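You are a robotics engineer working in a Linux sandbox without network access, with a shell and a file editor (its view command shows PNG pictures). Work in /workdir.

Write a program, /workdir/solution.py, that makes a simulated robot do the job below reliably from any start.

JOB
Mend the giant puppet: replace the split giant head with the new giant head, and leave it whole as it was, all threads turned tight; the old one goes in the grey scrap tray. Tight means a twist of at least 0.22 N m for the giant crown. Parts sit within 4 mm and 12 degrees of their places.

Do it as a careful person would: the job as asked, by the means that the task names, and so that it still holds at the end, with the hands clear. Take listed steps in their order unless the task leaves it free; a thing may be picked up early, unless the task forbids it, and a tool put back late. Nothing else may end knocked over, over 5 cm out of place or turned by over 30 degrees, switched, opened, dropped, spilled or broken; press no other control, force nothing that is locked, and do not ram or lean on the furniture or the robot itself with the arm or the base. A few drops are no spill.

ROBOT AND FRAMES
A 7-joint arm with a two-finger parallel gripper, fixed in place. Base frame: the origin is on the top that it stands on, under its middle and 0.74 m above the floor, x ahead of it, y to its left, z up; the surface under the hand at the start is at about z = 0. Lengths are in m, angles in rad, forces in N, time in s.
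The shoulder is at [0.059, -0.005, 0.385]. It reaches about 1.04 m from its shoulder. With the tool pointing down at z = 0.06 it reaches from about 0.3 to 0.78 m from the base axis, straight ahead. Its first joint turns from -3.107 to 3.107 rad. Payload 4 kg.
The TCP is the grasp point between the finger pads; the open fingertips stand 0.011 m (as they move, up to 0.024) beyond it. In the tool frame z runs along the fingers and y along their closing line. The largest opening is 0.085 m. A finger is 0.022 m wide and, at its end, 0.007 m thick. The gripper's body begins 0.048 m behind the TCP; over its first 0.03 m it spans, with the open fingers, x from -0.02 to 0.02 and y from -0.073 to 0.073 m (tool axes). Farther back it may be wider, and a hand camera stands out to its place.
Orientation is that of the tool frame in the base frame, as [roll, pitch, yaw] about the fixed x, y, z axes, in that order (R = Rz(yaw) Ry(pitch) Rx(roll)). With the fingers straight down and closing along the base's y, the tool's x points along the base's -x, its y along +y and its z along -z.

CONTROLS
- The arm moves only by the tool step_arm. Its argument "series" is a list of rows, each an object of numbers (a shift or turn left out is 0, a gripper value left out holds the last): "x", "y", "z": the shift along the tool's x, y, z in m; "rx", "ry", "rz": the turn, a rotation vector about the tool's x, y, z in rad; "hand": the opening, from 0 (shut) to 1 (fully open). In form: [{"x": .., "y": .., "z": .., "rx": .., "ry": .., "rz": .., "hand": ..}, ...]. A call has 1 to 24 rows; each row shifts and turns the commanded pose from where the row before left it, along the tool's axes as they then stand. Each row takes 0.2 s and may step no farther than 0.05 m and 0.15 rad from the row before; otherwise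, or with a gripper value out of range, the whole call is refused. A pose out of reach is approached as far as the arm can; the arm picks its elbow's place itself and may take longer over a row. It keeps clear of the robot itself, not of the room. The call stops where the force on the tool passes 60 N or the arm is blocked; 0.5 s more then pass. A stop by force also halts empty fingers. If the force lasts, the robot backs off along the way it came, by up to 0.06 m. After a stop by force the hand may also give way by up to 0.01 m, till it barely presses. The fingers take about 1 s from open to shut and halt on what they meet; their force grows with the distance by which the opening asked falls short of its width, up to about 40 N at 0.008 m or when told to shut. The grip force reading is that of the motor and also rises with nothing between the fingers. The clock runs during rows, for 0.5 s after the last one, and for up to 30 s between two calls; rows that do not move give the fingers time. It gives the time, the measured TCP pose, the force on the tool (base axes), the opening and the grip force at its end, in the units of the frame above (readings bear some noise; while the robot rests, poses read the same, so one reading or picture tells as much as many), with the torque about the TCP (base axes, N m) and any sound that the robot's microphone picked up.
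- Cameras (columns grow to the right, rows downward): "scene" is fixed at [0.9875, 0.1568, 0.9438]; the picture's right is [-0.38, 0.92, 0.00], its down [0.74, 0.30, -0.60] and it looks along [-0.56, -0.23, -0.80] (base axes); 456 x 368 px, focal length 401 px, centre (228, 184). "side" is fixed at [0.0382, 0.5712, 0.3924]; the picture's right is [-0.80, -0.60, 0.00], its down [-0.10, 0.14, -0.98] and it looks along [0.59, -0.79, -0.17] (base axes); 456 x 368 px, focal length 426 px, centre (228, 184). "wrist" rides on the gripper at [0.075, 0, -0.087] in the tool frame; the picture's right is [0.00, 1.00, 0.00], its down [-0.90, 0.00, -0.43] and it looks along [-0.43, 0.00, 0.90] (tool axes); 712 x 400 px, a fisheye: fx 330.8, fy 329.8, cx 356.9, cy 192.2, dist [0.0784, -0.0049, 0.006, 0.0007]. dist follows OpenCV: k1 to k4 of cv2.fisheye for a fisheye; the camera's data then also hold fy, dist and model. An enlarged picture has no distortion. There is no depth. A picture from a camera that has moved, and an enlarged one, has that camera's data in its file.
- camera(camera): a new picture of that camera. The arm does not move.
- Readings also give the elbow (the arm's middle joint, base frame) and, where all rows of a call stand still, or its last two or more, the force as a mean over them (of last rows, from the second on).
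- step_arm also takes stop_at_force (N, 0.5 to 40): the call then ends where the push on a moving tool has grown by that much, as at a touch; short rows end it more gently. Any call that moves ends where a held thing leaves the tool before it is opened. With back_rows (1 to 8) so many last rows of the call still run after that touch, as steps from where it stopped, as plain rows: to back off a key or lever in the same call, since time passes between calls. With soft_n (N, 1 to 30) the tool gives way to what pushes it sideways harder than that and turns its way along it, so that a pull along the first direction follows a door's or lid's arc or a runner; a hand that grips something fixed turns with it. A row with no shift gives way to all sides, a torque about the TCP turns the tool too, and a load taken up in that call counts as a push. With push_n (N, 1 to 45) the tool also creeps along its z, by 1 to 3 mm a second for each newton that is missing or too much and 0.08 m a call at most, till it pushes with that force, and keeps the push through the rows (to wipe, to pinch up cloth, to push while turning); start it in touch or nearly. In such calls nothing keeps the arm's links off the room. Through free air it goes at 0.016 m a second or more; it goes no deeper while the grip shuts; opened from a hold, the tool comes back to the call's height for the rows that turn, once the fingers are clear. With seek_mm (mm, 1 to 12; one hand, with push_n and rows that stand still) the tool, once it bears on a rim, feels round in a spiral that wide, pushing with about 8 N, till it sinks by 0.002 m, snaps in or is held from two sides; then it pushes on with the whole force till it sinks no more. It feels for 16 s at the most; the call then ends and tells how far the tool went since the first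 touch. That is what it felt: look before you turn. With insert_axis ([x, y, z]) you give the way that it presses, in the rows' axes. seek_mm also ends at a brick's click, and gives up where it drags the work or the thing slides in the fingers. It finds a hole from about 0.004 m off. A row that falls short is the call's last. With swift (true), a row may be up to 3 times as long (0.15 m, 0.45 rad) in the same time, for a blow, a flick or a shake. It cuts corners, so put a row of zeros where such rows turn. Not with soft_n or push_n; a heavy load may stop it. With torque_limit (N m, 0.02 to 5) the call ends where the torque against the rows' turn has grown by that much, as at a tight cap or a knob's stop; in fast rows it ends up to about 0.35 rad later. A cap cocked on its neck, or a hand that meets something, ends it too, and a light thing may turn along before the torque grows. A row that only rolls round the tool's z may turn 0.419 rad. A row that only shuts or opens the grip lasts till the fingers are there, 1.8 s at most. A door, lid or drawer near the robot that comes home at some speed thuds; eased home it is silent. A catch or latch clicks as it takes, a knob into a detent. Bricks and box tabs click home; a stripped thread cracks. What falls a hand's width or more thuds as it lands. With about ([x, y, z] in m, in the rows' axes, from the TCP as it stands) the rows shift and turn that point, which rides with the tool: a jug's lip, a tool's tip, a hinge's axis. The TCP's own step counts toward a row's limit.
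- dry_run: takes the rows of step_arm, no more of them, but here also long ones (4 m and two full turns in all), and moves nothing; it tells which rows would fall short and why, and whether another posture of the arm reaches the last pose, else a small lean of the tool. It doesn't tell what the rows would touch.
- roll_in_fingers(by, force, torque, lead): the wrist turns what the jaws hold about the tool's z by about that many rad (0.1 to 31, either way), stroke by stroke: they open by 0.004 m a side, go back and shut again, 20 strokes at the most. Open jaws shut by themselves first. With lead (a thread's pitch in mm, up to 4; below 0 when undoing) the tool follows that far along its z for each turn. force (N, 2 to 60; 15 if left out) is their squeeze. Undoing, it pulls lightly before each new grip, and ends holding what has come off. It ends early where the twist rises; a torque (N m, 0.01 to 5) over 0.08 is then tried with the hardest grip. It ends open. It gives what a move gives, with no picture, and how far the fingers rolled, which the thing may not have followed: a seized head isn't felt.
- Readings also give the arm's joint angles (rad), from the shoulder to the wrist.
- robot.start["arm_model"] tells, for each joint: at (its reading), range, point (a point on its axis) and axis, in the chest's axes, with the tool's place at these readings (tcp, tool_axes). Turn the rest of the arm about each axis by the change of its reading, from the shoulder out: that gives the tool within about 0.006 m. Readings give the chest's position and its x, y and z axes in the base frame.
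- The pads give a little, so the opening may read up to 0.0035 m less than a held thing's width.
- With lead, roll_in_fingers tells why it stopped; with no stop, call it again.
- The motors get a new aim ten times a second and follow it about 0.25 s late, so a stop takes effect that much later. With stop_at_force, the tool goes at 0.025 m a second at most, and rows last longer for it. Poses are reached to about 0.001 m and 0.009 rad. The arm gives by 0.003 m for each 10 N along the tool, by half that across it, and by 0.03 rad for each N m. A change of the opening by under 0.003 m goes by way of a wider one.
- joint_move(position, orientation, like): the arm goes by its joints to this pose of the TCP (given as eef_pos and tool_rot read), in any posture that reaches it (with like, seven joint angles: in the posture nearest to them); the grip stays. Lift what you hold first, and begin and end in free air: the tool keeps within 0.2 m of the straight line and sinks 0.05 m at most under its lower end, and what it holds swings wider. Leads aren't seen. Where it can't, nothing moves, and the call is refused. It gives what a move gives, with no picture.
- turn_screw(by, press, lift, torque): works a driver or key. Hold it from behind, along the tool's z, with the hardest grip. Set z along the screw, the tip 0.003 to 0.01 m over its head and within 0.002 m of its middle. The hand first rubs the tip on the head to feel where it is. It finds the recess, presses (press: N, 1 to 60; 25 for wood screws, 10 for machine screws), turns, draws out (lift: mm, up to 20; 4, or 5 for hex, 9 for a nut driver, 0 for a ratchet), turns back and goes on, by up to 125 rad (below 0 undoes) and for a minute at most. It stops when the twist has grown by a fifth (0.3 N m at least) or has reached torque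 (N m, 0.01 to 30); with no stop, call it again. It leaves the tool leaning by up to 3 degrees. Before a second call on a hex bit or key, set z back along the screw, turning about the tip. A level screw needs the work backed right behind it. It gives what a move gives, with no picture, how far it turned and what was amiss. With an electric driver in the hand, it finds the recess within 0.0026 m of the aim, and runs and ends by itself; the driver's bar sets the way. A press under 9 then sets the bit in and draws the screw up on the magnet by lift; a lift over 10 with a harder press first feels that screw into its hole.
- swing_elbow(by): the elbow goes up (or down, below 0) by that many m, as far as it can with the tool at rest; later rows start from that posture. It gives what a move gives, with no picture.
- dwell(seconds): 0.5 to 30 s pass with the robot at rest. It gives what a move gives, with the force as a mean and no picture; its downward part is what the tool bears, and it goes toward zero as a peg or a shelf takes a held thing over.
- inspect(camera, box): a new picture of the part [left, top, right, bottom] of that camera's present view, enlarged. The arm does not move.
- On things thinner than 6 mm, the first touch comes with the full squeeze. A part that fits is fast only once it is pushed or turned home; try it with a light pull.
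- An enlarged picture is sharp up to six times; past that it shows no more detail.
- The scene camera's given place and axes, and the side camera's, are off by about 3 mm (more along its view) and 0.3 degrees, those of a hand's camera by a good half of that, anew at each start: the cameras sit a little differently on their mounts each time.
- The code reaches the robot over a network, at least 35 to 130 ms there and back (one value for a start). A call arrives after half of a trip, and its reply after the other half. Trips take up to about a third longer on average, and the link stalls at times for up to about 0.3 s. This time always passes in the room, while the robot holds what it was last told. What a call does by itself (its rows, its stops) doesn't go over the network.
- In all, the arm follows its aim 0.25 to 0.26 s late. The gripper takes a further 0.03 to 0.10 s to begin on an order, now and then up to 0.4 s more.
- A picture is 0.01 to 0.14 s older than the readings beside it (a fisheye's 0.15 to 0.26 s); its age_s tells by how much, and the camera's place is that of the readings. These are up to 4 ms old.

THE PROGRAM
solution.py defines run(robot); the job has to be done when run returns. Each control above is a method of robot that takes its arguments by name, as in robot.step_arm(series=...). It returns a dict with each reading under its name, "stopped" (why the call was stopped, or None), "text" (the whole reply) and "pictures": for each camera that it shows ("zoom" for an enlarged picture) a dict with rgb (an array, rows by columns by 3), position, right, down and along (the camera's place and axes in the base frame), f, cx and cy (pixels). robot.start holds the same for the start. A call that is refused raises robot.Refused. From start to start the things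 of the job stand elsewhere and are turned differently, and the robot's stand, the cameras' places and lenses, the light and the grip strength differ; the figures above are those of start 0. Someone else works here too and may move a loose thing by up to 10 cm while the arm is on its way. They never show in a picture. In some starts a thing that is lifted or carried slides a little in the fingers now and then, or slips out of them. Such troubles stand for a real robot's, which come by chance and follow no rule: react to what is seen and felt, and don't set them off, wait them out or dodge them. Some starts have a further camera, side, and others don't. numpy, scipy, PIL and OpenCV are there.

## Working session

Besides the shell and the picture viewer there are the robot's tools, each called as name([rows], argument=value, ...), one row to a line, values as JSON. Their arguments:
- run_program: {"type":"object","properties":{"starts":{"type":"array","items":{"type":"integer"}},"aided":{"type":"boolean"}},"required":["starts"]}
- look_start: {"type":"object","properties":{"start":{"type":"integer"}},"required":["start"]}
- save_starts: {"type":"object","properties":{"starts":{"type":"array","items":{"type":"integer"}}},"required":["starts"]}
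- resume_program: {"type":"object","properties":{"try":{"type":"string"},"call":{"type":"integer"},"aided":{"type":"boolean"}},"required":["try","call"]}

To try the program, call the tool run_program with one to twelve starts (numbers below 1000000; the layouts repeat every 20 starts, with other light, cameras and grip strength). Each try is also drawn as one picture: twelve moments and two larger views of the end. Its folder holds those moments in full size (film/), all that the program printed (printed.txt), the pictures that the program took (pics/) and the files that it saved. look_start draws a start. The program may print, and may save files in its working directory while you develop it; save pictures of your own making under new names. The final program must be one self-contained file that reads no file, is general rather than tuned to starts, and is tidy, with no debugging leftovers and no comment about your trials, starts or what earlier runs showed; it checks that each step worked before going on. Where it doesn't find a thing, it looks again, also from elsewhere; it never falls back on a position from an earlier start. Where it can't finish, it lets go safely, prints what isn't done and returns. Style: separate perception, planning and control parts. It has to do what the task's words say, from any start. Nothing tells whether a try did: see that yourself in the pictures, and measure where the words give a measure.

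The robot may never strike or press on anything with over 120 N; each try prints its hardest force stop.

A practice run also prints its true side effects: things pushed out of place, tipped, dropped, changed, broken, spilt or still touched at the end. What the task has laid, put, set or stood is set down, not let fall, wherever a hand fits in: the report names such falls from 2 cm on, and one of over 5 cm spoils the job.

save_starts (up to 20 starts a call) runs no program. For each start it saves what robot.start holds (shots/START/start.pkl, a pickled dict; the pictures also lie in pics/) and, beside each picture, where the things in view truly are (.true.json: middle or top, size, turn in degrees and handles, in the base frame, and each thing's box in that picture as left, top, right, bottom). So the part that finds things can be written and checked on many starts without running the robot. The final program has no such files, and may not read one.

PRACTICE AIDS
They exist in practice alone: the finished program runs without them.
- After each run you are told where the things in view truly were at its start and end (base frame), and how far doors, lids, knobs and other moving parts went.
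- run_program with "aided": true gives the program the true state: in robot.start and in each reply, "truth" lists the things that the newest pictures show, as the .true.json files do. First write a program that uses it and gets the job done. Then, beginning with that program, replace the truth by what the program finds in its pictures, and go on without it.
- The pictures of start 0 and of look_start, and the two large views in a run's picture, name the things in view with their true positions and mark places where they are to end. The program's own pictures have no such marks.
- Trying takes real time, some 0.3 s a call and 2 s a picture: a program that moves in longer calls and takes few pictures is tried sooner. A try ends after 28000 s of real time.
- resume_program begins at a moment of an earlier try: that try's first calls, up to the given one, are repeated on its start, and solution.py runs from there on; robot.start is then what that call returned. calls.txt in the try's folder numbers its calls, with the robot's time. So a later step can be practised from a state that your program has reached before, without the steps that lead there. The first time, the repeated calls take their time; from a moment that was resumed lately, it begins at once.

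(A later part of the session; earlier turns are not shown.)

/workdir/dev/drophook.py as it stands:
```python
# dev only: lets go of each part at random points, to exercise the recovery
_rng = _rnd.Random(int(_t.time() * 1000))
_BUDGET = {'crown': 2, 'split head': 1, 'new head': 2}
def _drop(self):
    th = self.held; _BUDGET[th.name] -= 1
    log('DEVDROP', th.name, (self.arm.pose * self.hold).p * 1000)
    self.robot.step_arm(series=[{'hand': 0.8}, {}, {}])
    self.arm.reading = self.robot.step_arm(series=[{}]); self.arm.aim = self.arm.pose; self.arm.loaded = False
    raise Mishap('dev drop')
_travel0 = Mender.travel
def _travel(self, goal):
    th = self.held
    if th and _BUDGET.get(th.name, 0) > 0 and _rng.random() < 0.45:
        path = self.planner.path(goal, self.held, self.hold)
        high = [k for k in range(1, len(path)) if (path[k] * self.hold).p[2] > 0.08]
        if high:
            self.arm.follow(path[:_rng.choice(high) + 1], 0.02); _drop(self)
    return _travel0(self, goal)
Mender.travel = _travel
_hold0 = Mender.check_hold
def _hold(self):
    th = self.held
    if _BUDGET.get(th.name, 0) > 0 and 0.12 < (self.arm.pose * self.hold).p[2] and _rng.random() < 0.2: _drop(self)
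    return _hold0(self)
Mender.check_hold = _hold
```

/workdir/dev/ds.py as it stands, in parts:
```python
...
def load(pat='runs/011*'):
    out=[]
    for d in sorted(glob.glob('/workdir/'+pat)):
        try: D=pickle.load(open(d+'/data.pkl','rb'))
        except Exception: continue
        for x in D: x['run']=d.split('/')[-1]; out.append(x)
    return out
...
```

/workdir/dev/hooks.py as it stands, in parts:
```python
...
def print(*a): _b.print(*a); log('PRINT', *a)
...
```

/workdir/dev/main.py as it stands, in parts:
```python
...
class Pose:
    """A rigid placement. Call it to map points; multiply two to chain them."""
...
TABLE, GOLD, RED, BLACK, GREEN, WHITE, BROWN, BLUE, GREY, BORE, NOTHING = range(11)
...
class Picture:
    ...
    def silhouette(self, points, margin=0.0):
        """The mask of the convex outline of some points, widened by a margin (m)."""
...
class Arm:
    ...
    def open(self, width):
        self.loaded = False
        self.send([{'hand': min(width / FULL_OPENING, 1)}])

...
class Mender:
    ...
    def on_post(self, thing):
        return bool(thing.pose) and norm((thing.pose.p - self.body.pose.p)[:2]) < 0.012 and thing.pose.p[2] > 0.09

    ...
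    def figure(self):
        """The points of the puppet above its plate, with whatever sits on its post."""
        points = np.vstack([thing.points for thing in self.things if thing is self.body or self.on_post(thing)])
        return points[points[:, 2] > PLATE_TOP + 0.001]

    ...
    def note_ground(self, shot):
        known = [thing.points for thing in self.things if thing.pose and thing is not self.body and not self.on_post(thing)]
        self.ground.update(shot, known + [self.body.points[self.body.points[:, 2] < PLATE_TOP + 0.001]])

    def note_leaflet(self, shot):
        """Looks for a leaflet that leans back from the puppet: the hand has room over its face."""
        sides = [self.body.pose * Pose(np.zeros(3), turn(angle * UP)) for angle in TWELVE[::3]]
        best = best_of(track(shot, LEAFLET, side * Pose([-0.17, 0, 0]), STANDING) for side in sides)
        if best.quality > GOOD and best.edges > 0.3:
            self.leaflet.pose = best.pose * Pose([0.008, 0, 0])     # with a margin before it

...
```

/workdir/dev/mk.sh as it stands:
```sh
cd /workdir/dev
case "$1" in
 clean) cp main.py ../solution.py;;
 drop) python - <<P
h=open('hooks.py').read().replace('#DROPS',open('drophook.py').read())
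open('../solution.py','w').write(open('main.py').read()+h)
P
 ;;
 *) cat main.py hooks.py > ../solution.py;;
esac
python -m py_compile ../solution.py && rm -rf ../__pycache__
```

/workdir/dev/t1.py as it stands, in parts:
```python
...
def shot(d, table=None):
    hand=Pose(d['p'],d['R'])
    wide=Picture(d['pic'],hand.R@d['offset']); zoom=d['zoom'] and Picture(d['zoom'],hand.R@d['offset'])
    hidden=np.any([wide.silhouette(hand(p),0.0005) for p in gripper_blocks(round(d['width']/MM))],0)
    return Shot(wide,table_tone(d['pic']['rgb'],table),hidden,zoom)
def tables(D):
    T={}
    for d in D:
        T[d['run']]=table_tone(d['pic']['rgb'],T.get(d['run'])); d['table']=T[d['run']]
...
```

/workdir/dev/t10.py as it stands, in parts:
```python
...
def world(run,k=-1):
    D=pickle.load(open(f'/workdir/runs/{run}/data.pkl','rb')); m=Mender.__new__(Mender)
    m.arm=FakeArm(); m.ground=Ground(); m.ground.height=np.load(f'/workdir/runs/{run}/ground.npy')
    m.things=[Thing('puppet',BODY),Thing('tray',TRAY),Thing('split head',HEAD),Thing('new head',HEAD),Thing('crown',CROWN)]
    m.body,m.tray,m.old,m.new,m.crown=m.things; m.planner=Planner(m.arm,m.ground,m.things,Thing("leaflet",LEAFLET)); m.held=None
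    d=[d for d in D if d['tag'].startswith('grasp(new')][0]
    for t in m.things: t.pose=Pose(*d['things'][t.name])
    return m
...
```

```bash
cd /workdir; ls runs/026_start1002 runs/026_start1002/pics | head -80; cat runs/026_start1002/printed.txt; sed -n 1,200p runs/026_start1002/calls.txt | cut -c1-200 | head -150; cat dev/hooks.py
```

```text
runs/026_start1002:
calls.txt
film
film.png
pics
printed.txt
solution.py

runs/026_start1002/pics:
000_scene.json
000_scene.png
000_side.json
000_side.png
000_wrist.json
000_wrist.png
004_wrist.json
004_wrist.png
007_wrist.json
007_wrist.png
010_wrist.json
010_wrist.png
011_zoom.json
011_zoom.png
013_wrist.json
013_wrist.png
014_zoom.json
014_zoom.png
019_wrist.json
019_wrist.png
020_zoom.json
020_zoom.png
024_wrist.json
024_wrist.png
025_zoom.json
025_zoom.png
028_wrist.json
028_wrist.png
029_zoom.json
029_zoom.png
033_wrist.json
033_wrist.png
034_zoom.json
034_zoom.png
169_wrist.json
169_wrist.png
170_zoom.json
170_zoom.png
173_wrist.json
173_wrist.png
174_zoom.json
174_zoom.png
181_wrist.json
181_wrist.png
182_zoom.json
182_zoom.png
186_wrist.json
186_wrist.png
187_zoom.json
187_zoom.png
193_wrist.json
193_wrist.png
194_zoom.json
194_zoom.png
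198_wrist.json
198_wrist.png
200_wrist.json
200_wrist.png
201_zoom.json
201_zoom.png
207_wrist.json
207_wrist.png
208_zoom.json
208_zoom.png
219_wrist.json
219_wrist.png
220_zoom.json
220_zoom.png
224_wrist.json
224_wrist.png
225_zoom.json
Trying again: the new head could not be gripped.
Trying again: the new head could not be gripped.
Trying again: the new head could not be gripped.
Trying again: the new head could not be gripped.
Trying again: the new head could not be gripped.
Trying again: the new head could not be gripped.
Trying again: the new head could not be gripped.
Not done: mounting the new head (the new head could not be gripped); screwing the crown on (the new head is not on).
1 8.4 s joint_move
2 9.2 s step_arm
3 9.2 s camera
4 12.5 s step_arm
5 13.2 s step_arm
6 13.3 s camera
7 15.8 s step_arm
8 15.9 s camera
9 16.0 s inspect
10 20.8 s step_arm
11 20.8 s camera
12 20.9 s inspect
13 30.3 s step_arm
14 31.1 s step_arm
15 31.2 s camera
16 31.2 s inspect
17 35.1 s step_arm
18 35.9 s step_arm
19 36.0 s camera
20 36.0 s inspect
21 39.9 s step_arm
22 40.7 s step_arm
23 40.7 s camera
24 40.8 s inspect
25 43.0 s step_arm
26 43.8 s step_arm
27 43.9 s camera
28 43.9 s inspect
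29 46.2 s step_arm
30 47.4 s step_arm
31 48.2 s step_arm
32 51.3 s step_arm
33 52.1 s step_arm
34 52.9 s step_arm
35 53.6 s step_arm
36 54.4 s step_arm
37 56.1 s step_arm
38 58.2 s step_arm
39 59.7 s step_arm
40 60.4 s step_arm
41 61.6 s step_arm
42 63.8 s step_arm
43 64.5 s step_arm
44 65.5 s step_arm
45 66.3 s step_arm
46 67.0 s step_arm
47 67.8 s step_arm
48 69.9 s step_arm
49 72.1 s step_arm
50 73.5 s step_arm
51 74.3 s step_arm
52 75.5 s step_arm
53 77.6 s step_arm
54 78.4 s step_arm
55 79.1 s step_arm
56 79.9 s step_arm
57 80.7 s step_arm
58 81.6 s step_arm
59 83.3 s step_arm
60 85.4 s step_arm
61 86.6 s step_arm
62 87.3 s step_arm
63 88.5 s step_arm
64 90.7 s step_arm
65 91.5 s step_arm
66 92.3 s step_arm
67 93.1 s step_arm
68 93.8 s step_arm
69 94.6 s step_arm
70 96.3 s step_arm
71 98.4 s step_arm
72 99.8 s step_arm
73 100.5 s step_arm
74 102.1 s step_arm
75 104.3 s step_arm
76 105.0 s step_arm
77 105.8 s step_arm
78 107.5 s step_arm
79 109.6 s step_arm
80 110.8 s step_arm
81 111.5 s step_arm
82 112.7 s step_arm
83 115.0 s step_arm
84 115.8 s step_arm
85 116.5 s step_arm
86 117.3 s step_arm
87 119.0 s step_arm
88 121.2 s step_arm
89 122.6 s step_arm
90 123.3 s step_arm
91 124.5 s step_arm
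92 126.8 s step_arm
93 127.6 s step_arm
94 129.3 s step_arm
95 131.4 s step_arm
96 132.6 s step_arm
97 133.3 s step_arm
98 134.3 s step_arm
99 136.6 s step_arm
100 137.4 s step_arm
101 138.2 s step_arm
102 138.9 s step_arm
103 139.7 s step_arm
104 140.4 s step_arm
105 142.1 s step_arm
106 144.2 s step_arm
107 145.3 s step_arm
108 146.1 s step_arm
109 147.3 s step_arm
110 149.4 s step_arm
111 150.2 s step_arm
112 151.0 s step_arm
113 151.7 s step_arm
114 152.5 s step_arm
115 153.3 s step_arm
116 154.9 s step_arm
117 157.1 s step_arm
118 158.1 s step_arm
119 158.9 s step_arm
120 160.0 s step_arm
121 162.2 s step_arm
122 163.0 s step_arm
123 163.7 s step_arm
124 164.5 s step_arm
125 165.3 s step_arm
126 166.0 s step_arm
127 167.7 s step_arm
128 169.9 s step_arm
129 171.1 s step_arm
130 171.9 s step_arm
131 173.9 s step_arm
132 176.2 s step_arm
133 176.9 s step_arm
134 177.7 s step_arm
135 178.5 s step_arm
136 179.2 s step_arm
137 180.0 s step_arm
138 181.7 s step_arm
139 183.8 s step_arm
140 185.6 s step_arm
141 186.3 s step_arm
142 186.4 s camera
143 186.5 s inspect
144 188.8 s step_arm
145 189.6 s step_arm
146 189.7 s camera
147 189.8 s inspect
148 190.9 s dry_run
149 194.0 s swing_elbow
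150 199.3 s step_arm


# ---------------- dev hooks ----------------
import time as _t, pickle as _pk, traceback as _tb, builtins as _b, random as _rnd
_LOG = open('log.txt', 'w')
def log(*a): _b.print(*a, file=_LOG, flush=True)
def print(*a): _b.print(*a); log('PRINT', *a)
_T, _DATA, _S = {}, [], dict(n=0, depth=0, clock=0)
np.set_printoptions(precision=1, suppress=True, linewidth=200)
_NAMES = {'split head': 'split giant head', 'new head': 'new giant head', 'crown': 'giant crown', 'tray': 'grey scrap tray top'}
class _Spy:
    def __init__(s, r): s.r = r; s.start = r.start; s.Refused = r.Refused; s.note(r.start)
    def note(s, o):
        for t in o.get('truth', []): _T[t['name'] + (' top' if 'top' in t else '')] = t
        _S['clock'] = o.get('clock', _S['clock'])
    def __getattr__(s, name):
        def f(**kw):
            o = getattr(s.r, name)(**kw); _S['n'] += 1; s.note(o)
            if name in ('camera', 'inspect'):
                m = _S['m']; pic = list(o['pictures'].values())[0]
                if name == 'camera': _DATA.append(dict(n=_S['n'], pic=pic, zoom=None, p=m.arm.pose.p, R=m.arm.pose.R, width=m.arm.width, truth=dict(_T), offset=m.camera.offset, tag='', things={t.name: (t.pose.p, t.pose.R) for t in m.things if t.pose}))
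                else: _DATA[-1]['zoom'] = pic
            elif name == 'dry_run':
                if 'short' in o['text']: log('  ' * _S['depth'], '  dry', o['text'][:110])
            else:
                extra = [l for l in o['text'].split('\n') if not l.startswith(('chest', 'elbow', 'clock', 'eef_pos', 'tool_rot', 'wrist_f', 'ft_t', 'width', 'gripper_f', 'joint', 'mean f', 'truth'))]
                extra = [l for l in extra if not (_S.get('quiet') and 'the force on the tool changed' in l)]
                extra = [l.replace('the force on the tool changed by as much as was asked', 'TOUCH').split('; the commanded')[0] for l in extra]
                if extra: log('  ' * _S['depth'], ' #%d' % _S['n'], o['eef_pos'], 'F', o['wrist_force'], 'T', o['ft_torque'][2], 'w', o['width'], ' | '.join(extra)[:150])
                if o['elbow'][2] < 0.44: log('  ' * _S['depth'], ' #%d LOW ELBOW' % _S['n'], name, o['elbow'], 'tcp', o['eef_pos'], 'q', o['joint angles'])
                _S['j3'] = max(_S.get('j3', 0), abs(o['joint angles'][2]))
                _S['elbow'] = min(_S.get('elbow', 9), o['elbow'][2])
            return o
        return f
def _err(th):
    t = _T.get(_NAMES.get(th.name))
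    if not th.pose: return 'pose None'
    s = '%s tilt %.0f' % (th.pose.p * 1000, np.degrees(th.pose.tilt))
    if not t: return s
    if th.shape is TRAY: return s + ' err %s' % ((th.pose.p[:2] - t['top'][:2]) * 1000)
    c = th.pose((0.0042, 0, 0.036) if th.shape is HEAD else (0, 0, 0.024))
    return s + ' err %s truetilt %s' % ((c - t['centre']) * 1000, t['tilt']) + (' dyaw %.0f' % np.degrees(wrap(bearing(th.pose.R[:, 0]) - np.radians(t['yaw'] - 90))) if th.shape is HEAD and t['tilt'] < 20 else '')
def _wrap(cls, name, enter=True):
    f = getattr(cls, name)
    def g(self, *a, **k):
        ths = [x for x in a if isinstance(x, Thing)] or ([self.held] if getattr(self, 'held', None) else [])
        lab = name + '(' + ','.join(t.name for t in ths) + ')'; t0 = _t.process_time()
        if enter: log('  ' * _S['depth'], '>', lab, '#%d t=%.0f' % (_S['n'], _S['clock']))
        _S['depth'] += 1; q = _S.get('quiet'); _S['quiet'] = q or name == 'unscrew'
        try: r = f(self, *a, **k)
        finally: _S['depth'] -= 1; _S['quiet'] = q
        if _DATA and not _DATA[-1]['tag']: _DATA[-1]['tag'] = lab
        if name.startswith('choose'): r2 = r and 'twist %.2f lean %.2f open %.3f -> %s tilt %.2f' % (self.twist(r[0]), np.pi - r[0].tilt, r[1], r[2].p * 1000, r[2].tilt)
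        elif name == 'place': r2 = r and '-> %s tilt %.2f' % (r.p * 1000, r.tilt)
        else: r2 = r if isinstance(r, (bool, float, np.bool_)) else ''
        if not enter or ths or r2 != '': log('  ' * _S['depth'], '<' if enter else '-', lab, r2, *[_err(t) for t in ths], 'q %.2f %.2f' % _S.get('q', (0, 0)) if name in ('observe', 'check_hold', 'pick_out', 'look_on_post') else '', 'cpu %.1f' % (_t.process_time() - t0))
        return r
    setattr(cls, name, g)
for _n in 'find_puppet take_off_crown scrap_old_head mount_new_head screw_on_crown recover overview grasp drag lift lower set_aside unscrew slide_down_post set_on_stud screw_down tighten'.split(): _wrap(Mender, _n)
for _n in 'observe check_hold look_on_post'.split(): _wrap(Mender, _n, False)
_wrap(Planner, 'choose', False); _wrap(Planner, 'place', False); _wrap(Planner, 'choose_drag', False)
_judge = judge
def judge(*a):
    m = _judge(*a); _S['q'] = (m.quality, m.alone); return m
#DROPS
def run(robot):
    m = _S['m'] = Mender(_Spy(robot))
    try: m.mend()
    except Exception: log(_tb.format_exc()); raise
    finally:
        log('END clock', _S['clock'], 'calls', _S['n'], 'cpu', _t.process_time(), 'min elbow', _S.get('elbow'), 'j3', _S.get('j3'), 'offset', m.camera.offset * 1000)
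        _pk.dump(_DATA, open('data.pkl', 'wb')); np.save('ground.npy', m.ground.height)
```

```bash
cd /workdir; cat runs/026_start1006/printed.txt; tail -30 runs/026_start1006/calls.txt | cut -c1-200; ls runs/026_start1006 runs/026_start1006/pics | tail -30; cat dev/t1.py; cat dev/g1.py
```

```text
Not done: screwing the crown on (the crown lies where the hand cannot get at it).
249 375.5 s step_arm
250 375.6 s camera
251 375.7 s inspect
252 378.2 s step_arm
253 379.0 s step_arm
254 379.8 s step_arm
255 380.7 s step_arm
256 381.5 s step_arm
257 381.6 s camera
258 381.7 s inspect
259 388.8 s step_arm
260 389.9 s step_arm
261 390.7 s step_arm
262 390.8 s camera
263 390.9 s inspect
264 393.7 s step_arm
265 395.7 s step_arm
266 396.5 s step_arm
267 396.6 s camera
268 396.8 s inspect
269 400.7 s step_arm
270 402.8 s joint_move
271 403.6 s step_arm
272 403.7 s camera
273 409.0 s step_arm
274 409.1 s camera
275 409.2 s inspect
276 412.0 s step_arm
277 417.4 s step_arm
278 418.6 s step_arm
277_wrist.json
277_wrist.png
278_zoom.json
278_zoom.png
282_wrist.json
282_wrist.png
283_zoom.json
283_zoom.png
286_wrist.json
286_wrist.png
287_zoom.json
287_zoom.png
293_wrist.json
293_wrist.png
294_zoom.json
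294_zoom.png
299_wrist.json
299_wrist.png
300_zoom.json
300_zoom.png
304_wrist.json
304_wrist.png
305_zoom.json
305_zoom.png
309_wrist.json
309_wrist.png
311_wrist.json
311_wrist.png
312_zoom.json
312_zoom.png
import sys; sys.path.insert(0,'/workdir/dev')
import numpy as np, cv2, ds, main as M
from main import *
def shot(d, table=None):
    hand=Pose(d['p'],d['R'])
    wide=Picture(d['pic'],hand.R@d['offset']); zoom=d['zoom'] and Picture(d['zoom'],hand.R@d['offset'])
    hidden=np.any([wide.silhouette(hand(p),0.0005) for p in gripper_blocks(round(d['width']/MM))],0)
    return Shot(wide,table_tone(d['pic']['rgb'],table),hidden,zoom)
def tables(D):
    T={}
    for d in D:
        T[d['run']]=table_tone(d['pic']['rgb'],T.get(d['run'])); d['table']=T[d['run']]
if __name__=='__main__':
    D=ds.load('runs/01[45]_*'); tables(D); ims=[]
    for d in D:
        if d['zoom'] is None and 'crown' in d['things'] and d['things']['crown'][0][2]<0.05:
            s=shot(d,d['table']); t=d['truth']['giant crown']
            P=Pose(np.array(t['centre'])-[0,0,0.024])
            m=track(s,CROWN,P,STANDING,fine=False); m2=search(s,CROWN,P.p,0)
            print(d['run'],d['n'],'%.2f %.2f'%m[1:],(m.pose.p-P.p).round(4),'search %.2f %.2f'%m2[1:],round(np.degrees(m2.pose.tilt)), 'dist %.2f'%norm(P.p-s.wide.pose.p))
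            w=Window(s,P(CROWN.centre),1.35*CROWN.radius,100); ims.append(np.clip(w.rgb,0,255)); ims.append(np.clip(w.odds[...,[GOLD,GREEN,BLACK]]*255,0,255))
    ds.sheet(ims,8,160)
import sys, pickle, numpy as np, cv2
from main import *
def show(run):
    g = np.load(f'../runs/{run}/ground.npy'); D = pickle.load(open(f'../runs/{run}/data.pkl','rb'))
    im = cv2.applyColorMap((np.nan_to_num(g)/0.3*255).astype(np.uint8), cv2.COLORMAP_JET); im[np.isnan(g)] = 128
    im = cv2.resize(im, None, fx=2, fy=2, interpolation=cv2.INTER_NEAREST)
    px = lambda p: (int((p[1]+0.9)/0.0025), int((p[0]+0.3)/0.0025))
    T = {}
    for d in D: T.update(d['truth'])
    for k, t in T.items():
        c = t.get('centre') or t.get('top'); print(run, k, t)
        if 'size' in t and len(t['size']) == 3:
            R = turn(np.radians(t['yaw'])*UP); s = np.array(t['size'])/2
            cv2.polylines(im, [np.array([px(c + R@(s*q)) for q in [(1,1,0),(1,-1,0),(-1,-1,0),(-1,1,0)]])], True, (255,255,255), 1)
    cv2.circle(im, px((0,0)), 20, (0,0,0), 2)
    return im, D, px
im, D, px = show('024_start59')
d = [d for d in D if d['tag'].startswith('check_hold')][-1]
print(d['p'], d['R'])
im2, D2, _ = show('024_start55')
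cv2.circle(im, px((0.067,-0.338)), 4, (255,0,255), -1)
cv2.imwrite('m.png', np.hstack([im, im2]))
```

```bash
cd /workdir; sh dev/mk.sh
```

```text
(no output)
```

run_program(starts=[1002,1006], aided=true)

```text
start 1002: the program ran to its end; ended at 1081 s after 577 calls; force stops 0; side effects: none; picture: runs/027_start1002/film.png
truly, at the start (base frame, m): new giant head middle [0.268, -0.159, 0.036], turned -30.0 degrees; giant crown middle [0.422, -0.217, 0.208], turned 171.0 degrees; split giant head middle [0.423, -0.214, 0.148], turned 171.0 degrees; grey scrap tray top [0.684, -0.196, 0.004], turned 166.0 degrees; blue paint tin middle [0.276, 0.131, 0.025], turned 175.0 degrees
truly, at the end (base frame, m): new giant head middle [0.268, -0.159, 0.036], turned -30.0 degrees; giant crown middle [0.42, -0.059, 0.024], turned -177.0 degrees; split giant head middle [0.684, -0.194, 0.04], turned -99.0 degrees; grey scrap tray top [0.684, -0.196, 0.004], turned 166.0 degrees
Trying again: the new head could not be gripped.
Trying again: the new head could not be gripped.
Trying again: the new head could not be gripped.
Trying again: the new head could not be gripped.
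Trying again: the new head could not be gripped.
Trying again: the new head could not be gripped.
Trying again: the new head could not be gripped.
Not done: mounting the new head (the new head could not be gripped); screwing the crown on (the new head is not on).

start 1006: the program ran to its end; ended at 652 s after 434 calls; force stops 0; side effects: none; picture: runs/027_start1006/film.png
truly, at the start (base frame, m): new giant head middle [0.252, -0.141, 0.036], turned 122.0 degrees; giant crown middle [0.422, -0.359, 0.208], turned 171.0 degrees; split giant head middle [0.423, -0.355, 0.148], turned 171.0 degrees; grey scrap tray top [0.696, -0.3, 0.004], turned 138.0 degrees
truly, at the end (base frame, m): new giant head middle [0.423, -0.355, 0.148], turned 171.0 degrees; giant crown middle [0.422, -0.359, 0.208], turned -155.0 degrees; split giant head middle [0.699, -0.297, 0.04], turned -114.0 degrees; grey scrap tray top [0.696, -0.3, 0.004], turned 138.0 degrees
The crown is tight at 0.40 N m.
The puppet is mended.
```

```bash
cd /workdir; grep -n "mount_new_head" runs/027_start1002/log.txt | head -3; awk '/> mount_new_head/{f=1} f{print; n++} n>50{exit}' runs/027_start1002/log.txt | cut -c1-220; echo; awk '/> screw_on_crown/{f=1} f{print; n++} n>30{exit}' runs/027_start1006/log.txt | cut -c1-220
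```

```text
41: > mount_new_head() #214 t=294
68: > mount_new_head() #265 t=410
95: > mount_new_head() #317 t=521
 > mount_new_head() #214 t=294
   > overview(new head) #214 t=294
     - observe(new head) True [ 268.8 -154.9   -0.1] tilt 0 err [-1.3  0.4 -0.1] truetilt 0 dyaw 0 q 0.93 0.94 cpu 4.5
   < overview(new head)  [ 268.8 -154.9   -0.1] tilt 0 err [-1.3  0.4 -0.1] truetilt 0 dyaw 0  cpu 12.1
   > grasp(new head) #220 t=312
     - choose(new head) twist 1.67 lean 0.00 open 0.078 -> [ 422.1 -217.1  112. ] tilt 0.00 [ 268.8 -154.9   -0.1] tilt 0 err [-1.3  0.4 -0.1] truetilt 0 dyaw 0  cpu 0.3
     - observe(new head) True [ 269.4 -155.5   -0.2] tilt 0 err [-0.6 -0.2 -0.2] truetilt 0 dyaw 1 q 0.95 0.84 cpu 4.2
     - choose(new head) None [ 269.4 -155.5   -0.2] tilt 0 err [-0.6 -0.2 -0.2] truetilt 0 dyaw 1  cpu 0.2
     - choose(new head) twist 0.11 lean 0.15 open 0.078 -> [419.  101.7   0. ] tilt 0.00 [ 269.4 -155.5   -0.2] tilt 0 err [-0.6 -0.2 -0.2] truetilt 0 dyaw 1  cpu 0.6
     - observe(new head) True [ 269.2 -155.4   -0.5] tilt 0 err [-0.9 -0.1 -0.5] truetilt 0 dyaw 0 q 0.93 0.93 cpu 4.7
     - choose(new head) twist 1.67 lean 0.00 open 0.078 -> [ 422.1 -217.1  112. ] tilt 0.00 [ 269.2 -155.4   -0.5] tilt 0 err [-0.9 -0.1 -0.5] truetilt 0 dyaw 0  cpu 0.3
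     - observe(new head) True [ 269.5 -155.4   -0.1] tilt 0 err [-0.6 -0.  -0.1] truetilt 0 dyaw 0 q 0.94 0.84 cpu 4.4
     - choose(new head) None [ 269.5 -155.4   -0.1] tilt 0 err [-0.6 -0.  -0.1] truetilt 0 dyaw 0  cpu 0.2
     - choose(new head) twist 0.10 lean 0.15 open 0.078 -> [419.  101.7   0. ] tilt 0.00 [ 269.5 -155.4   -0.1] tilt 0 err [-0.6 -0.  -0.1] truetilt 0 dyaw 0  cpu 0.6
     - observe(new head) True [ 269.3 -155.7   -0.5] tilt 0 err [-0.8 -0.3 -0.5] truetilt 0 dyaw 0 q 0.93 0.92 cpu 4.3
     - choose(new head) twist 1.67 lean 0.00 open 0.078 -> [ 422.1 -217.1  112. ] tilt 0.00 [ 269.3 -155.7   -0.5] tilt 0 err [-0.8 -0.3 -0.5] truetilt 0 dyaw 0  cpu 0.3
     - observe(new head) True [ 269.4 -155.4   -0.6] tilt 0 err [-0.7 -0.1 -0.6] truetilt 0 dyaw 0 q 0.94 0.82 cpu 4.0
     - choose(new head) None [ 269.4 -155.4   -0.6] tilt 0 err [-0.7 -0.1 -0.6] truetilt 0 dyaw 0  cpu 0.2
     - choose(new head) twist 0.10 lean 0.15 open 0.078 -> [419.  101.7   0. ] tilt 0.00 [ 269.4 -155.4   -0.6] tilt 0 err [-0.7 -0.1 -0.6] truetilt 0 dyaw 0  cpu 0.6
     - observe(new head) True [ 269.1 -155.7   -0.7] tilt 0 err [-1.  -0.3 -0.7] truetilt 0 dyaw 0 q 0.92 0.91 cpu 4.6
     - choose(new head) twist 1.67 lean 0.00 open 0.078 -> [ 422.1 -217.1  112. ] tilt 0.00 [ 269.1 -155.7   -0.7] tilt 0 err [-1.  -0.3 -0.7] truetilt 0 dyaw 0  cpu 0.3
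     - observe(new head) True [ 269.4 -155.6   -0.7] tilt 0 err [-0.7 -0.2 -0.7] truetilt 0 dyaw 1 q 0.95 0.84 cpu 4.0
     - choose(new head) None [ 269.4 -155.6   -0.7] tilt 0 err [-0.7 -0.2 -0.7] truetilt 0 dyaw 1  cpu 0.2
     - choose(new head) twist 0.10 lean 0.15 open 0.078 -> [419.  101.7   0. ] tilt 0.00 [ 269.4 -155.6   -0.7] tilt 0 err [-0.7 -0.2 -0.7] truetilt 0 dyaw 1  cpu 0.6
     - observe(new head) True [ 269.4 -155.5   -0.4] tilt 0 err [-0.7 -0.2 -0.4] truetilt 0 dyaw 0 q 0.93 0.91 cpu 4.4
PRINT Trying again: the new head could not be gripped.
 > recover() #262 t=398
 > mount_new_head() #265 t=410
   > overview(new head) #265 t=410
     - observe(new head) True [ 268.5 -154.7   -0.1] tilt 0 err [-1.6  0.6 -0.1] truetilt 0 dyaw 0 q 0.94 0.93 cpu 4.8
   < overview(new head)  [ 268.5 -154.7   -0.1] tilt 0 err [-1.6  0.6 -0.1] truetilt 0 dyaw 0  cpu 12.1
   > grasp(new head) #272 t=425
     - choose(new head) twist 1.67 lean 0.00 open 0.078 -> [ 422.1 -217.1  112. ] tilt 0.00 [ 268.5 -154.7   -0.1] tilt 0 err [-1.6  0.6 -0.1] truetilt 0 dyaw 0  cpu 0.3
     - observe(new head) True [ 269.5 -155.4   -0.2] tilt 0 err [-0.6 -0.1 -0.2] truetilt 0 dyaw 1 q 0.95 0.84 cpu 4.4
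     - choose(new head) None [ 269.5 -155.4   -0.2] tilt 0 err [-0.6 -0.1 -0.2] truetilt 0 dyaw 1  cpu 0.2
     - choose(new head) twist 0.10 lean 0.15 open 0.078 -> [460.  62.   0.] tilt 0.00 [ 269.5 -155.4   -0.2] tilt 0 err [-0.6 -0.1 -0.2] truetilt 0 dyaw 1  cpu 0.5
     - observe(new head) True [ 269.4 -155.5   -0.4] tilt 0 err [-0.7 -0.1 -0.4] truetilt 0 dyaw 0 q 0.93 0.92 cpu 4.5
     - choose(new head) twist 1.67 lean 0.00 open 0.078 -> [ 422.1 -217.1  112. ] tilt 0.00 [ 269.4 -155.5   -0.4] tilt 0 err [-0.7 -0.1 -0.4] truetilt 0 dyaw 0  cpu 0.3
     - observe(new head) True [ 269.6 -155.5   -0.2] tilt 0 err [-0.4 -0.1 -0.2] truetilt 0 dyaw 1 q 0.94 0.83 cpu 4.1
     - choose(new head) None [ 269.6 -155.5   -0.2] tilt 0 err [-0.4 -0.1 -0.2] truetilt 0 dyaw 1  cpu 0.2
     - choose(new head) twist 0.11 lean 0.15 open 0.078 -> [460.  62.   0.] tilt 0.00 [ 269.6 -155.5   -0.2] tilt 0 err [-0.4 -0.1 -0.2] truetilt 0 dyaw 1  cpu 0.6
     - observe(new head) True [ 269.4 -155.6   -0.4] tilt 0 err [-0.7 -0.3 -0.4] truetilt 0 dyaw 0 q 0.93 0.92 cpu 4.5
     - choose(new head) twist 1.67 lean 0.00 open 0.078 -> [ 422.1 -217.1  112. ] tilt 0.00 [ 269.4 -155.6   -0.4] tilt 0 err [-0.7 -0.3 -0.4] truetilt 0 dyaw 0  cpu 0.3
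     - observe(new head) True [ 269.4 -155.5   -0.5] tilt 0 err [-0.6 -0.2 -0.5] truetilt 0 dyaw 0 q 0.94 0.84 cpu 4.4
     - choose(new head) None [ 269.4 -155.5   -0.5] tilt 0 err [-0.6 -0.2 -0.5] truetilt 0 dyaw 0  cpu 0.2
     - choose(new head) twist 0.10 lean 0.15 open 0.078 -> [460.  62.   0.] tilt 0.00 [ 269.4 -155.5   -0.5] tilt 0 err [-0.6 -0.2 -0.5] truetilt 0 dyaw 0  cpu 0.5
     - observe(new head) True [ 269.4 -155.6   -0.4] tilt 0 err [-0.7 -0.2 -0.4] truetilt 0 dyaw 0 q 0.93 0.93 cpu 4.8
     - choose(new head) twist 1.67 lean 0.00 open 0.078 -> [ 422.1 -217.1  112. ] tilt 0.00 [ 269.4 -155.6   -0.4] tilt 0 err [-0.7 -0.2 -0.4] truetilt 0 dyaw 0  cpu 0.3
     - observe(new head) True [ 269.5 -155.3   -0.3] tilt 0 err [-0.5 -0.  -0.3] truetilt 0 dyaw 0 q 0.94 0.83 cpu 3.6
     - choose(new head) None [ 269.5 -155.3   -0.3] tilt 0 err [-0.5 -0.  -0.3] truetilt 0 dyaw 0  cpu 0.1
     - choose(new head) twist 0.10 lean 0.15 open 0.078 -> [460.  62.   0.] tilt 0.00 [ 269.5 -155.3   -0.3] tilt 0 err [-0.5 -0.  -0.3] truetilt 0 dyaw 0  cpu 0.4

 > screw_on_crown() #285 t=414
   > overview(crown) #285 t=414
     - observe(crown) True [ 422.2 -177.3    0. ] tilt 0 err [1.2 1.7 0. ] truetilt 0 q 0.98 0.98 cpu 1.8
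   < overview(crown)  [ 422.2 -177.3    0. ] tilt 0 err [1.2 1.7 0. ] truetilt 0  cpu 6.7
   > grasp(crown) #292 t=427
     - choose(crown) twist 0.00 lean 0.00 open 0.068 -> [ 422.6 -358.6  188. ] tilt 0.00 [ 422.2 -177.3    0. ] tilt 0 err [1.2 1.7 0. ] truetilt 0  cpu 0.2
     - observe(crown) True [ 420.7 -179.3    0. ] tilt 0 err [-0.3 -0.3  0. ] truetilt 0 q 0.96 0.96 cpu 1.6
     - choose(crown) twist 0.00 lean 0.00 open 0.068 -> [ 422.6 -358.6  188. ] tilt 0.00 [ 420.7 -179.3    0. ] tilt 0 err [-0.3 -0.3  0. ] truetilt 0  cpu 0.3
   < grasp(crown)  [ 420.7 -179.3    0. ] tilt 0 err [-0.3 -0.3  0. ] truetilt 0  cpu 2.7
   > lift(crown) #310 t=448
     - check_hold(crown)  [ 420.8 -179.1   11.2] tilt 1 err [-0.6  0.  -0.8] truetilt 0 q 0.94 0.96 cpu 1.3
   < lift(crown)  [ 420.8 -179.1   11.2] tilt 1 err [-0.6  0.  -0.8] truetilt 0  cpu 1.3
   > set_on_stud(crown) #314 t=450
     - check_hold(crown)  [ 422.6 -357.5  213.3] tilt 1 err [-0.2 -0.8 -0.7] truetilt 1 q 0.92 0.62 cpu 1.5
     - check_hold(crown)  [ 422.6 -358.1  201.2] tilt 0 err [-0.3 -0.1 -0.8] truetilt 1 q 0.92 0.55 cpu 1.3
      #327 [0.4226, -0.3583, 0.2127] F [-0.4, -0.5, 1.0] T -0.04 w 0.0429 stopped in row 9: TOUCH
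     - check_hold(crown)  [ 422.1 -358.8  187.2] tilt 1 err [-0.2 -0.1 -0.8] truetilt 0 q 0.92 0.56 cpu 1.0
   < set_on_stud(crown)  [ 422.1 -358.8  187.2] tilt 1 err [-0.2 -0.1 -0.8] truetilt 0  cpu 3.9
   > tighten(crown) #330 t=470
     > screw_down(crown) #330 t=470
        #408 [0.4223, -0.3588, 0.2086] F [0.4, -0.7, 0.1] T -0.08 w 0.0429 stopped in row 12: the torque grew by the amount asked
     < screw_down(crown)  [ 422.6 -358.6  184.2] tilt 0 err [0.6 0.4 0.2] truetilt 0  cpu 0.4
   < tighten(crown) 0.39999999999999997 [ 422.6 -358.6  184. ] tilt 0 err [0.6 0.4 0. ] truetilt 0  cpu 0.5
   - observe(crown) True [ 422.  -358.7  183.7] tilt 1 err [ 0.4  0.3 -0.3] truetilt 0 q 0.92 0.55 cpu 0.6
PRINT The crown is tight at 0.40 N m.
  #433 [0.4227, -0.3581, 0.2784] F [-0.9, 0.4, 0.0] T 0.01 w 0.0684 out of reach, approached as far as the arm can: row 1
PRINT The puppet is mended.
END clock 652.2 calls 434 cpu 101.427450149 min elbow 0.5122 j3 1.58 offset [ 1.1  1.3 -3.7]
```

```bash
cd /workdir/dev; cat ds.py; cat t16.py; cat g6.py; python - <<'E'
import pickle
D=pickle.load(open('../runs/027_start1002/data.pkl','rb'))
for d in D[:30]: print(d['n'],d['tag'],d['p'].round(3),d['zoom'] is not None)
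E
```

```text
import pickle,glob,numpy as np,cv2
def load(pat='runs/011*'):
    out=[]
    for d in sorted(glob.glob('/workdir/'+pat)):
        try: D=pickle.load(open(d+'/data.pkl','rb'))
        except Exception: continue
        for x in D: x['run']=d.split('/')[-1]; out.append(x)
    return out
def sheet(ims,n,w,path='/workdir/dev/m.png',labels=None):
    o=[]
    for k,i in enumerate(ims):
        if i.ndim==2: i=np.dstack([i]*3)
        i=cv2.resize(np.ascontiguousarray(i[...,::-1]).astype(np.uint8),(w,int(i.shape[0]*w/i.shape[1])),interpolation=cv2.INTER_AREA)
        if labels: cv2.putText(i,str(labels[k]),(3,12),0,.4,(0,255,255),1)
        o.append(i)
    H=max(i.shape[0] for i in o)
    o=[cv2.copyMakeBorder(i,0,H-i.shape[0],0,0,0) for i in o]
    while len(o)%n: o.append(o[0]*0)
    cv2.imwrite(path,np.vstack([np.hstack(o[i:i+n]) for i in range(0,len(o),n)]))
from t10 import *
import sys
np.set_printoptions(precision=3,suppress=True)
def world2(run):
    """Rebuilds the map from the run's shots before the new head was gripped."""
    D=pickle.load(open(f'/workdir/runs/{run}/data.pkl','rb'))
    for d in D: d['run']=run
    tables(D); m=world(run); m.ground.height[:]=np.nan
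    m.leaflet=m.planner.leaflet
    final={t.name:t.pose for t in m.things}
    for d in D:
        if d['tag'].startswith('grasp(new'): break
        if 'puppet' not in d['things'] or d['tag'].startswith(('check_hold','look_on','grasp')): continue
        for t in m.things: t.pose=Pose(*d['things'][t.name]) if t.name in d['things'] else None
        s=shot(d,d['table']); s.hidden|=s.wide.silhouette(m.figure(),0.006)
        if d['width']<0.06: continue
        if not m.leaflet.pose: m.note_leaflet(s)
        m.note_ground(s)
    for t in m.things: t.pose=final[t.name]
    return m
rng=np.random.default_rng(int(sys.argv[1])); runs=['018_start%d'%k for k in (0,7,13,14,15,16,17,18)]
W={r:world2(r) for r in runs}
ims=[]
for m in W.values():
    g=m.ground.relief(m.planner.others(None),0); ims.append(cv2.applyColorMap((g/0.3*255).clip(0,255).astype(np.uint8), cv2.COLORMAP_JET))
cv2.imwrite('m.png',np.vstack([np.hstack(ims[:4]),np.hstack(ims[4:])]))
for it in range(int(sys.argv[2])):
    r=runs[rng.integers(len(runs))]; m=W[r]; P=m.planner
    kind=rng.choice(['head','head','head','crown','crown','updown','askew']); th=m.crown if kind=='crown' else m.new; keep=th.pose
    th.pose=None; room=m.ground.room(P.others(th)); rel0=m.ground.relief(P.others(th),0)
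    while 1:
        p=m.leaflet.pose([rng.uniform(-0.01,0.03),rng.uniform(-0.15,0.15),0]); p[2]=0
        tilt={'head':85,'crown':rng.choice([104,123]),'updown':180,'askew':rng.choice([25,35,45])}[kind]
        R=Rotation.from_euler('ZYZ',[rng.uniform(0,360),tilt,rng.choice([60,-60,90,-90,180,130,-130])],degrees=True).as_matrix()
        if m.ground.clearance(rel0,th.shape.resting(R,p,m.floor(p))(th.shape.points))>-0.016: break
    th.pose=th.shape.resting(R,p,m.floor(p)) if kind!='askew' else Pose(m.body.pose.p+0.185*UP,R); first=th.pose; t0=time.process_time(); seq=[]
    T=[(0,m.seat(HEAD_SEAT))] if th is m.new else [(0,m.seat(THREAD_START).turned(a*UP,m.body.pose.p)) for a in range(6)]
    for k in range(7):
        try: h,_,t,pur=m.plan_grip(th,T,0.5 if th is m.new else 0.1,0); final=pur==0
        except Impossible: seq.append('IMPOSSIBLE'); break
        e=t*(th.pose.inverse()*h); sl=lambda h:(np.pi-h.tilt)*np.sign(h.R[:,2]@level(hand_yaw(h))+1e-9)
        seq.append(('DRAG%.0f'%(1000*norm(t.p-th.pose.p)) if pur==2 else '')+'(%.1f %.2f>%.1f %.2f t%.1f)'%(P.twist(h),sl(h),P.twist(e),sl(e),t.tilt))
        if final: break
        th.pose=t if t.tilt>0.5 else th.shape.resting(tipped(t.R,0),t.p,0)
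    else: seq.append('LOOP')
    print(r[4:],kind,tilt,m.leaflet.pose.inverse()(p)[:2].round(3),'ax %.1f'%wrap(bearing(first.R[:,2])-P.heading(p)),*seq,'%.0fs'%(time.process_time()-t0),flush=True)
    th.pose=keep
import sys, pickle, glob, time, numpy as np, cv2
from t1 import *
for run in sorted(glob.glob('../runs/02[04]_*')+glob.glob('../runs/019_*')):
    D = pickle.load(open(f'{run}/data.pkl','rb'))
    for d in D: d['run'] = run
    tables(D)
    for d in D:
        if d['tag'].startswith('look_on_post') and 'head' in d['tag']:
            name = d['tag'][13:-1]; B = Pose(*d['things']['puppet']); s = shot(d, d['table'])
            t = d['truth'].get({'split head': 'split giant head', 'new head': 'new giant head'}[name])
            on = t and t['centre'][2] > 0.12 and norm(np.array(t['centre'][:2]) - B.p[:2]) < 0.04
            upright = [R for R in HEAD.rests if R[2, 2] > 0.99]; t0 = time.time()
            ways = [(HEAD_SEAT, upright), (POST_TOP - 0.003, upright), (POST_TOP - 0.008, ASKEW)]
            gs = [search(s, HEAD, B.p, *w).pose for w in ways]
            ms = [track(s, HEAD, g, FREE) if g else Match() for g in gs]
            b = best_of(ms)
            ok = b.quality >= GOOD and norm((b.pose.p - B.p)[:2]) < 0.012 and b.pose.p[2] > 0.09
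            print(run[8:], d['n'], 'true', bool(on), t and t['tilt'], '->', ok, ms.index(b), b.pose and 'tilt %.0f z %.0f off %.0f' % (np.degrees(b.pose.tilt), b.pose.p[2]*1000, 1000*norm((b.pose.p - B.p)[:2])), ' '.join('(%.2f %.2f %.2f)' % m[1:] for m in ms), '' if ok == bool(on) else 'XXXX', '%.1f' % (time.time()-t0), flush=True)
3  [ 0.451 -0.313  0.48 ] False
6  [ 0.489 -0.254  0.48 ] False
8 observe(tray) [ 0.489 -0.254  0.48 ] True
11 observe(new head) [ 0.489 -0.254  0.48 ] True
15  [ 0.423 -0.217  0.274] True
19  [ 0.424 -0.217  0.275] True
23  [ 0.423 -0.217  0.275] True
27 find_puppet() [ 0.422 -0.217  0.331] True
145 check_hold(crown) [ 0.422 -0.218  0.218] True
149 check_hold(crown) [ 0.422 -0.218  0.228] True
156 check_hold(crown) [ 0.421 -0.06   0.045] True
161 check_hold(crown) [ 0.421 -0.059  0.024] True
167 look_on_post(split head) [ 0.423 -0.216  0.32 ] True
171  [ 0.491 -0.256  0.48 ] False
173 observe(tray) [ 0.491 -0.256  0.48 ] True
179 observe(split head) [ 0.423 -0.217  0.241] True
190 grasp(split head) [ 0.422 -0.218  0.172] True
195 check_hold(split head) [ 0.422 -0.217  0.265] True
200 observe(tray) [ 0.686 -0.196  0.114] True
203 check_hold(split head) [ 0.686 -0.196  0.114] True
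208 check_hold(split head) [ 0.688 -0.195  0.064] True
213 observe(split head) [ 0.686 -0.194  0.133] True
217  [ 0.487 -0.258  0.479] False
219 observe(new head) [ 0.487 -0.258  0.479] True
226 observe(new head) [ 0.268 -0.155  0.129] True
231 observe(new head) [ 0.279 -0.16   0.144] True
236 observe(new head) [ 0.27  -0.156  0.129] True
241 observe(new head) [ 0.279 -0.161  0.144] True
246 observe(new head) [ 0.27  -0.156  0.13 ] True
251 observe(new head) [ 0.279 -0.161  0.143] True
```

```bash
cd /workdir; cat runs/026_start1006/pics/311_wrist.json; ls runs/026_start1006/pics/*wrist.png | tr '\n' ' '
```

```text
{"position": [0.4401, -0.3756, 0.5895], "right": [-0.6934, -0.7206, 0.0016], "down": [-0.7202, 0.6931, 0.0293], "along": [-0.0222, 0.0192, -0.9996], "f": 330.8, "cx": 356.9, "cy": 192.2, "fy": 329.8, "dist": [0.0784, -0.0049, 0.006, 0.0007], "model": "fisheye", "age_s": 0.226}runs/026_start1006/pics/000_wrist.png runs/026_start1006/pics/004_wrist.png runs/026_start1006/pics/008_wrist.png runs/026_start1006/pics/010_wrist.png runs/026_start1006/pics/015_wrist.png runs/026_start1006/pics/019_wrist.png runs/026_start1006/pics/021_wrist.png runs/026_start1006/pics/027_wrist.png runs/026_start1006/pics/032_wrist.png runs/026_start1006/pics/037_wrist.png runs/026_start1006/pics/041_wrist.png runs/026_start1006/pics/171_wrist.png runs/026_start1006/pics/175_wrist.png runs/026_start1006/pics/183_wrist.png runs/026_start1006/pics/188_wrist.png runs/026_start1006/pics/195_wrist.png runs/026_start1006/pics/200_wrist.png runs/026_start1006/pics/202_wrist.png runs/026_start1006/pics/209_wrist.png runs/026_start1006/pics/217_wrist.png runs/026_start1006/pics/223_wrist.png runs/026_start1006/pics/229_wrist.png runs/026_start1006/pics/232_wrist.png runs/026_start1006/pics/237_wrist.png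 runs/026_start1006/pics/243_wrist.png runs/026_start1006/pics/247_wrist.png runs/026_start1006/pics/250_wrist.png runs/026_start1006/pics/257_wrist.png runs/026_start1006/pics/266_wrist.png runs/026_start1006/pics/271_wrist.png runs/026_start1006/pics/277_wrist.png runs/026_start1006/pics/282_wrist.png runs/026_start1006/pics/286_wrist.png runs/026_start1006/pics/293_wrist.png runs/026_start1006/pics/299_wrist.png runs/026_start1006/pics/304_wrist.png runs/026_start1006/pics/309_wrist.png runs/026_start1006/pics/311_wrist.png 
```

```bash
cd /workdir/dev; cat > g7.py <<'E'
import sys, pickle, numpy as np, cv2
from t1 import *
from t10 import *
run=sys.argv[1]; ns=list(map(int,sys.argv[2:]))
D=pickle.load(open(f'/workdir/runs/{run}/data.pkl','rb'))
for d in D: d['run']=run
tables(D); m=world(run); m.ground.height[:]=np.nan; m.leaflet=m.planner.leaflet
rows=[]
for d in D:
    if d['n']>max(ns): break
    if 'puppet' not in d['things'] or d['tag'].startswith(('check_hold','look_on','grasp','find_pup')): continue
    for t in m.things: t.pose=Pose(*d['things'][t.name]) if t.name in d['things'] else None
    if 'split' in d['tag'] and m.on_post(m.old): continue
    s=shot(d,d['table']); s.hidden|=s.wide.silhouette(m.figure(),0.004)
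    if d['width']<0.06: continue
    if not m.leaflet.pose: m.note_leaflet(s)
    m.note_ground(s)
    if d['n'] in ns:
        g=m.ground.height
        im = cv2.applyColorMap((np.nan_to_num(g)/0.3*255).astype(np.uint8), cv2.COLORMAP_JET); im[np.isnan(g)] = 128
        im=cv2.resize(im[40:240,60:260],None,fx=2,fy=2,interpolation=cv2.INTER_NEAREST)
        st=np.dstack([s.odds[...,TABLE]*255]*3).astype(np.uint8); st[s.hidden]=(255,0,0)
        rows.append(np.hstack([cv2.resize(np.ascontiguousarray(d['pic']['rgb'][...,::-1]),(712,400)),st,im]))
cv2.imwrite('m.png',np.vstack(rows))
E
cat t10.py | head -40; python g7.py 027_start1002 219 226 231
```

```text
from t1 import *
import pickle,time
class FakeArm:
    def __init__(s): s.shoulder=np.array([0.0587,-0.0055,0.385]); s.aim=hand_pose([0.5,-0.2,0.48],-0.3); s.width=0.078
    def can_follow(s,p): return True
def world(run,k=-1):
    D=pickle.load(open(f'/workdir/runs/{run}/data.pkl','rb')); m=Mender.__new__(Mender)
    m.arm=FakeArm(); m.ground=Ground(); m.ground.height=np.load(f'/workdir/runs/{run}/ground.npy')
    m.things=[Thing('puppet',BODY),Thing('tray',TRAY),Thing('split head',HEAD),Thing('new head',HEAD),Thing('crown',CROWN)]
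    m.body,m.tray,m.old,m.new,m.crown=m.things; m.planner=Planner(m.arm,m.ground,m.things,Thing("leaflet",LEAFLET)); m.held=None
    d=[d for d in D if d['tag'].startswith('grasp(new')][0]
    for t in m.things: t.pose=Pose(*d['things'][t.name])
    return m
if __name__=='__main__':
    m=world('016_start5'); m.new.pose=Pose([0.6313,-0.2588,0.0724],turn([np.pi,0,0])@turn([0,0,0.3]))
    P=m.planner; th=m.new
    hands=grips(th,P.heading(th.centre)); rel=m.ground.relief(P.others(th),0.005)
    print(len(hands),sum(P.strain(h)<np.inf for _,h in hands),sum(P.strain(h)<np.inf and P.is_clear(h,HEAD,rel) for _,h in hands))
    T=P.table_places(th,th.centre); print(len(T))
    n=0;c=0
    for _,h in hands:
        if P.strain(h)<np.inf and P.is_clear(h,HEAD,rel):
            g=th.pose.inverse()*h
            ends=[t*g for _,t in T if P.strain(t*g)<np.inf]
            print('%.2f %.2f'%(P.twist(h),np.pi-h.tilt),len(ends),sum(P.is_clear(e.raised(0.002),HEAD,rel) for e in ends[:30]))Traceback (most recent call last):
  File "/workdir/dev/g7.py", line 7, in <module>
    tables(D); m=world(run); m.ground.height[:]=np.nan; m.leaflet=m.planner.leaflet
                 ~~~~~^^^^^
  File "/workdir/dev/t10.py", line 11, in world
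    d=[d for d in D if d['tag'].startswith('grasp(new')][0]
      ~~~~~~~~~~~~~~~~~~~~~~~~~~~~~~~~~~~~~~~~~~~~~~~~~~^^^
IndexError: list index out of range
```

```bash
cd /workdir/dev; sed -i "s/d=\[d for d in D if d\['tag'\].startswith('grasp(new')\]\[0\]/d=([d for d in D if d['tag'].startswith('grasp(new')]+[D[-1]])[0]/" t10.py; python g7.py 027_start1002 219 226 231
```

```text
(no output)
```

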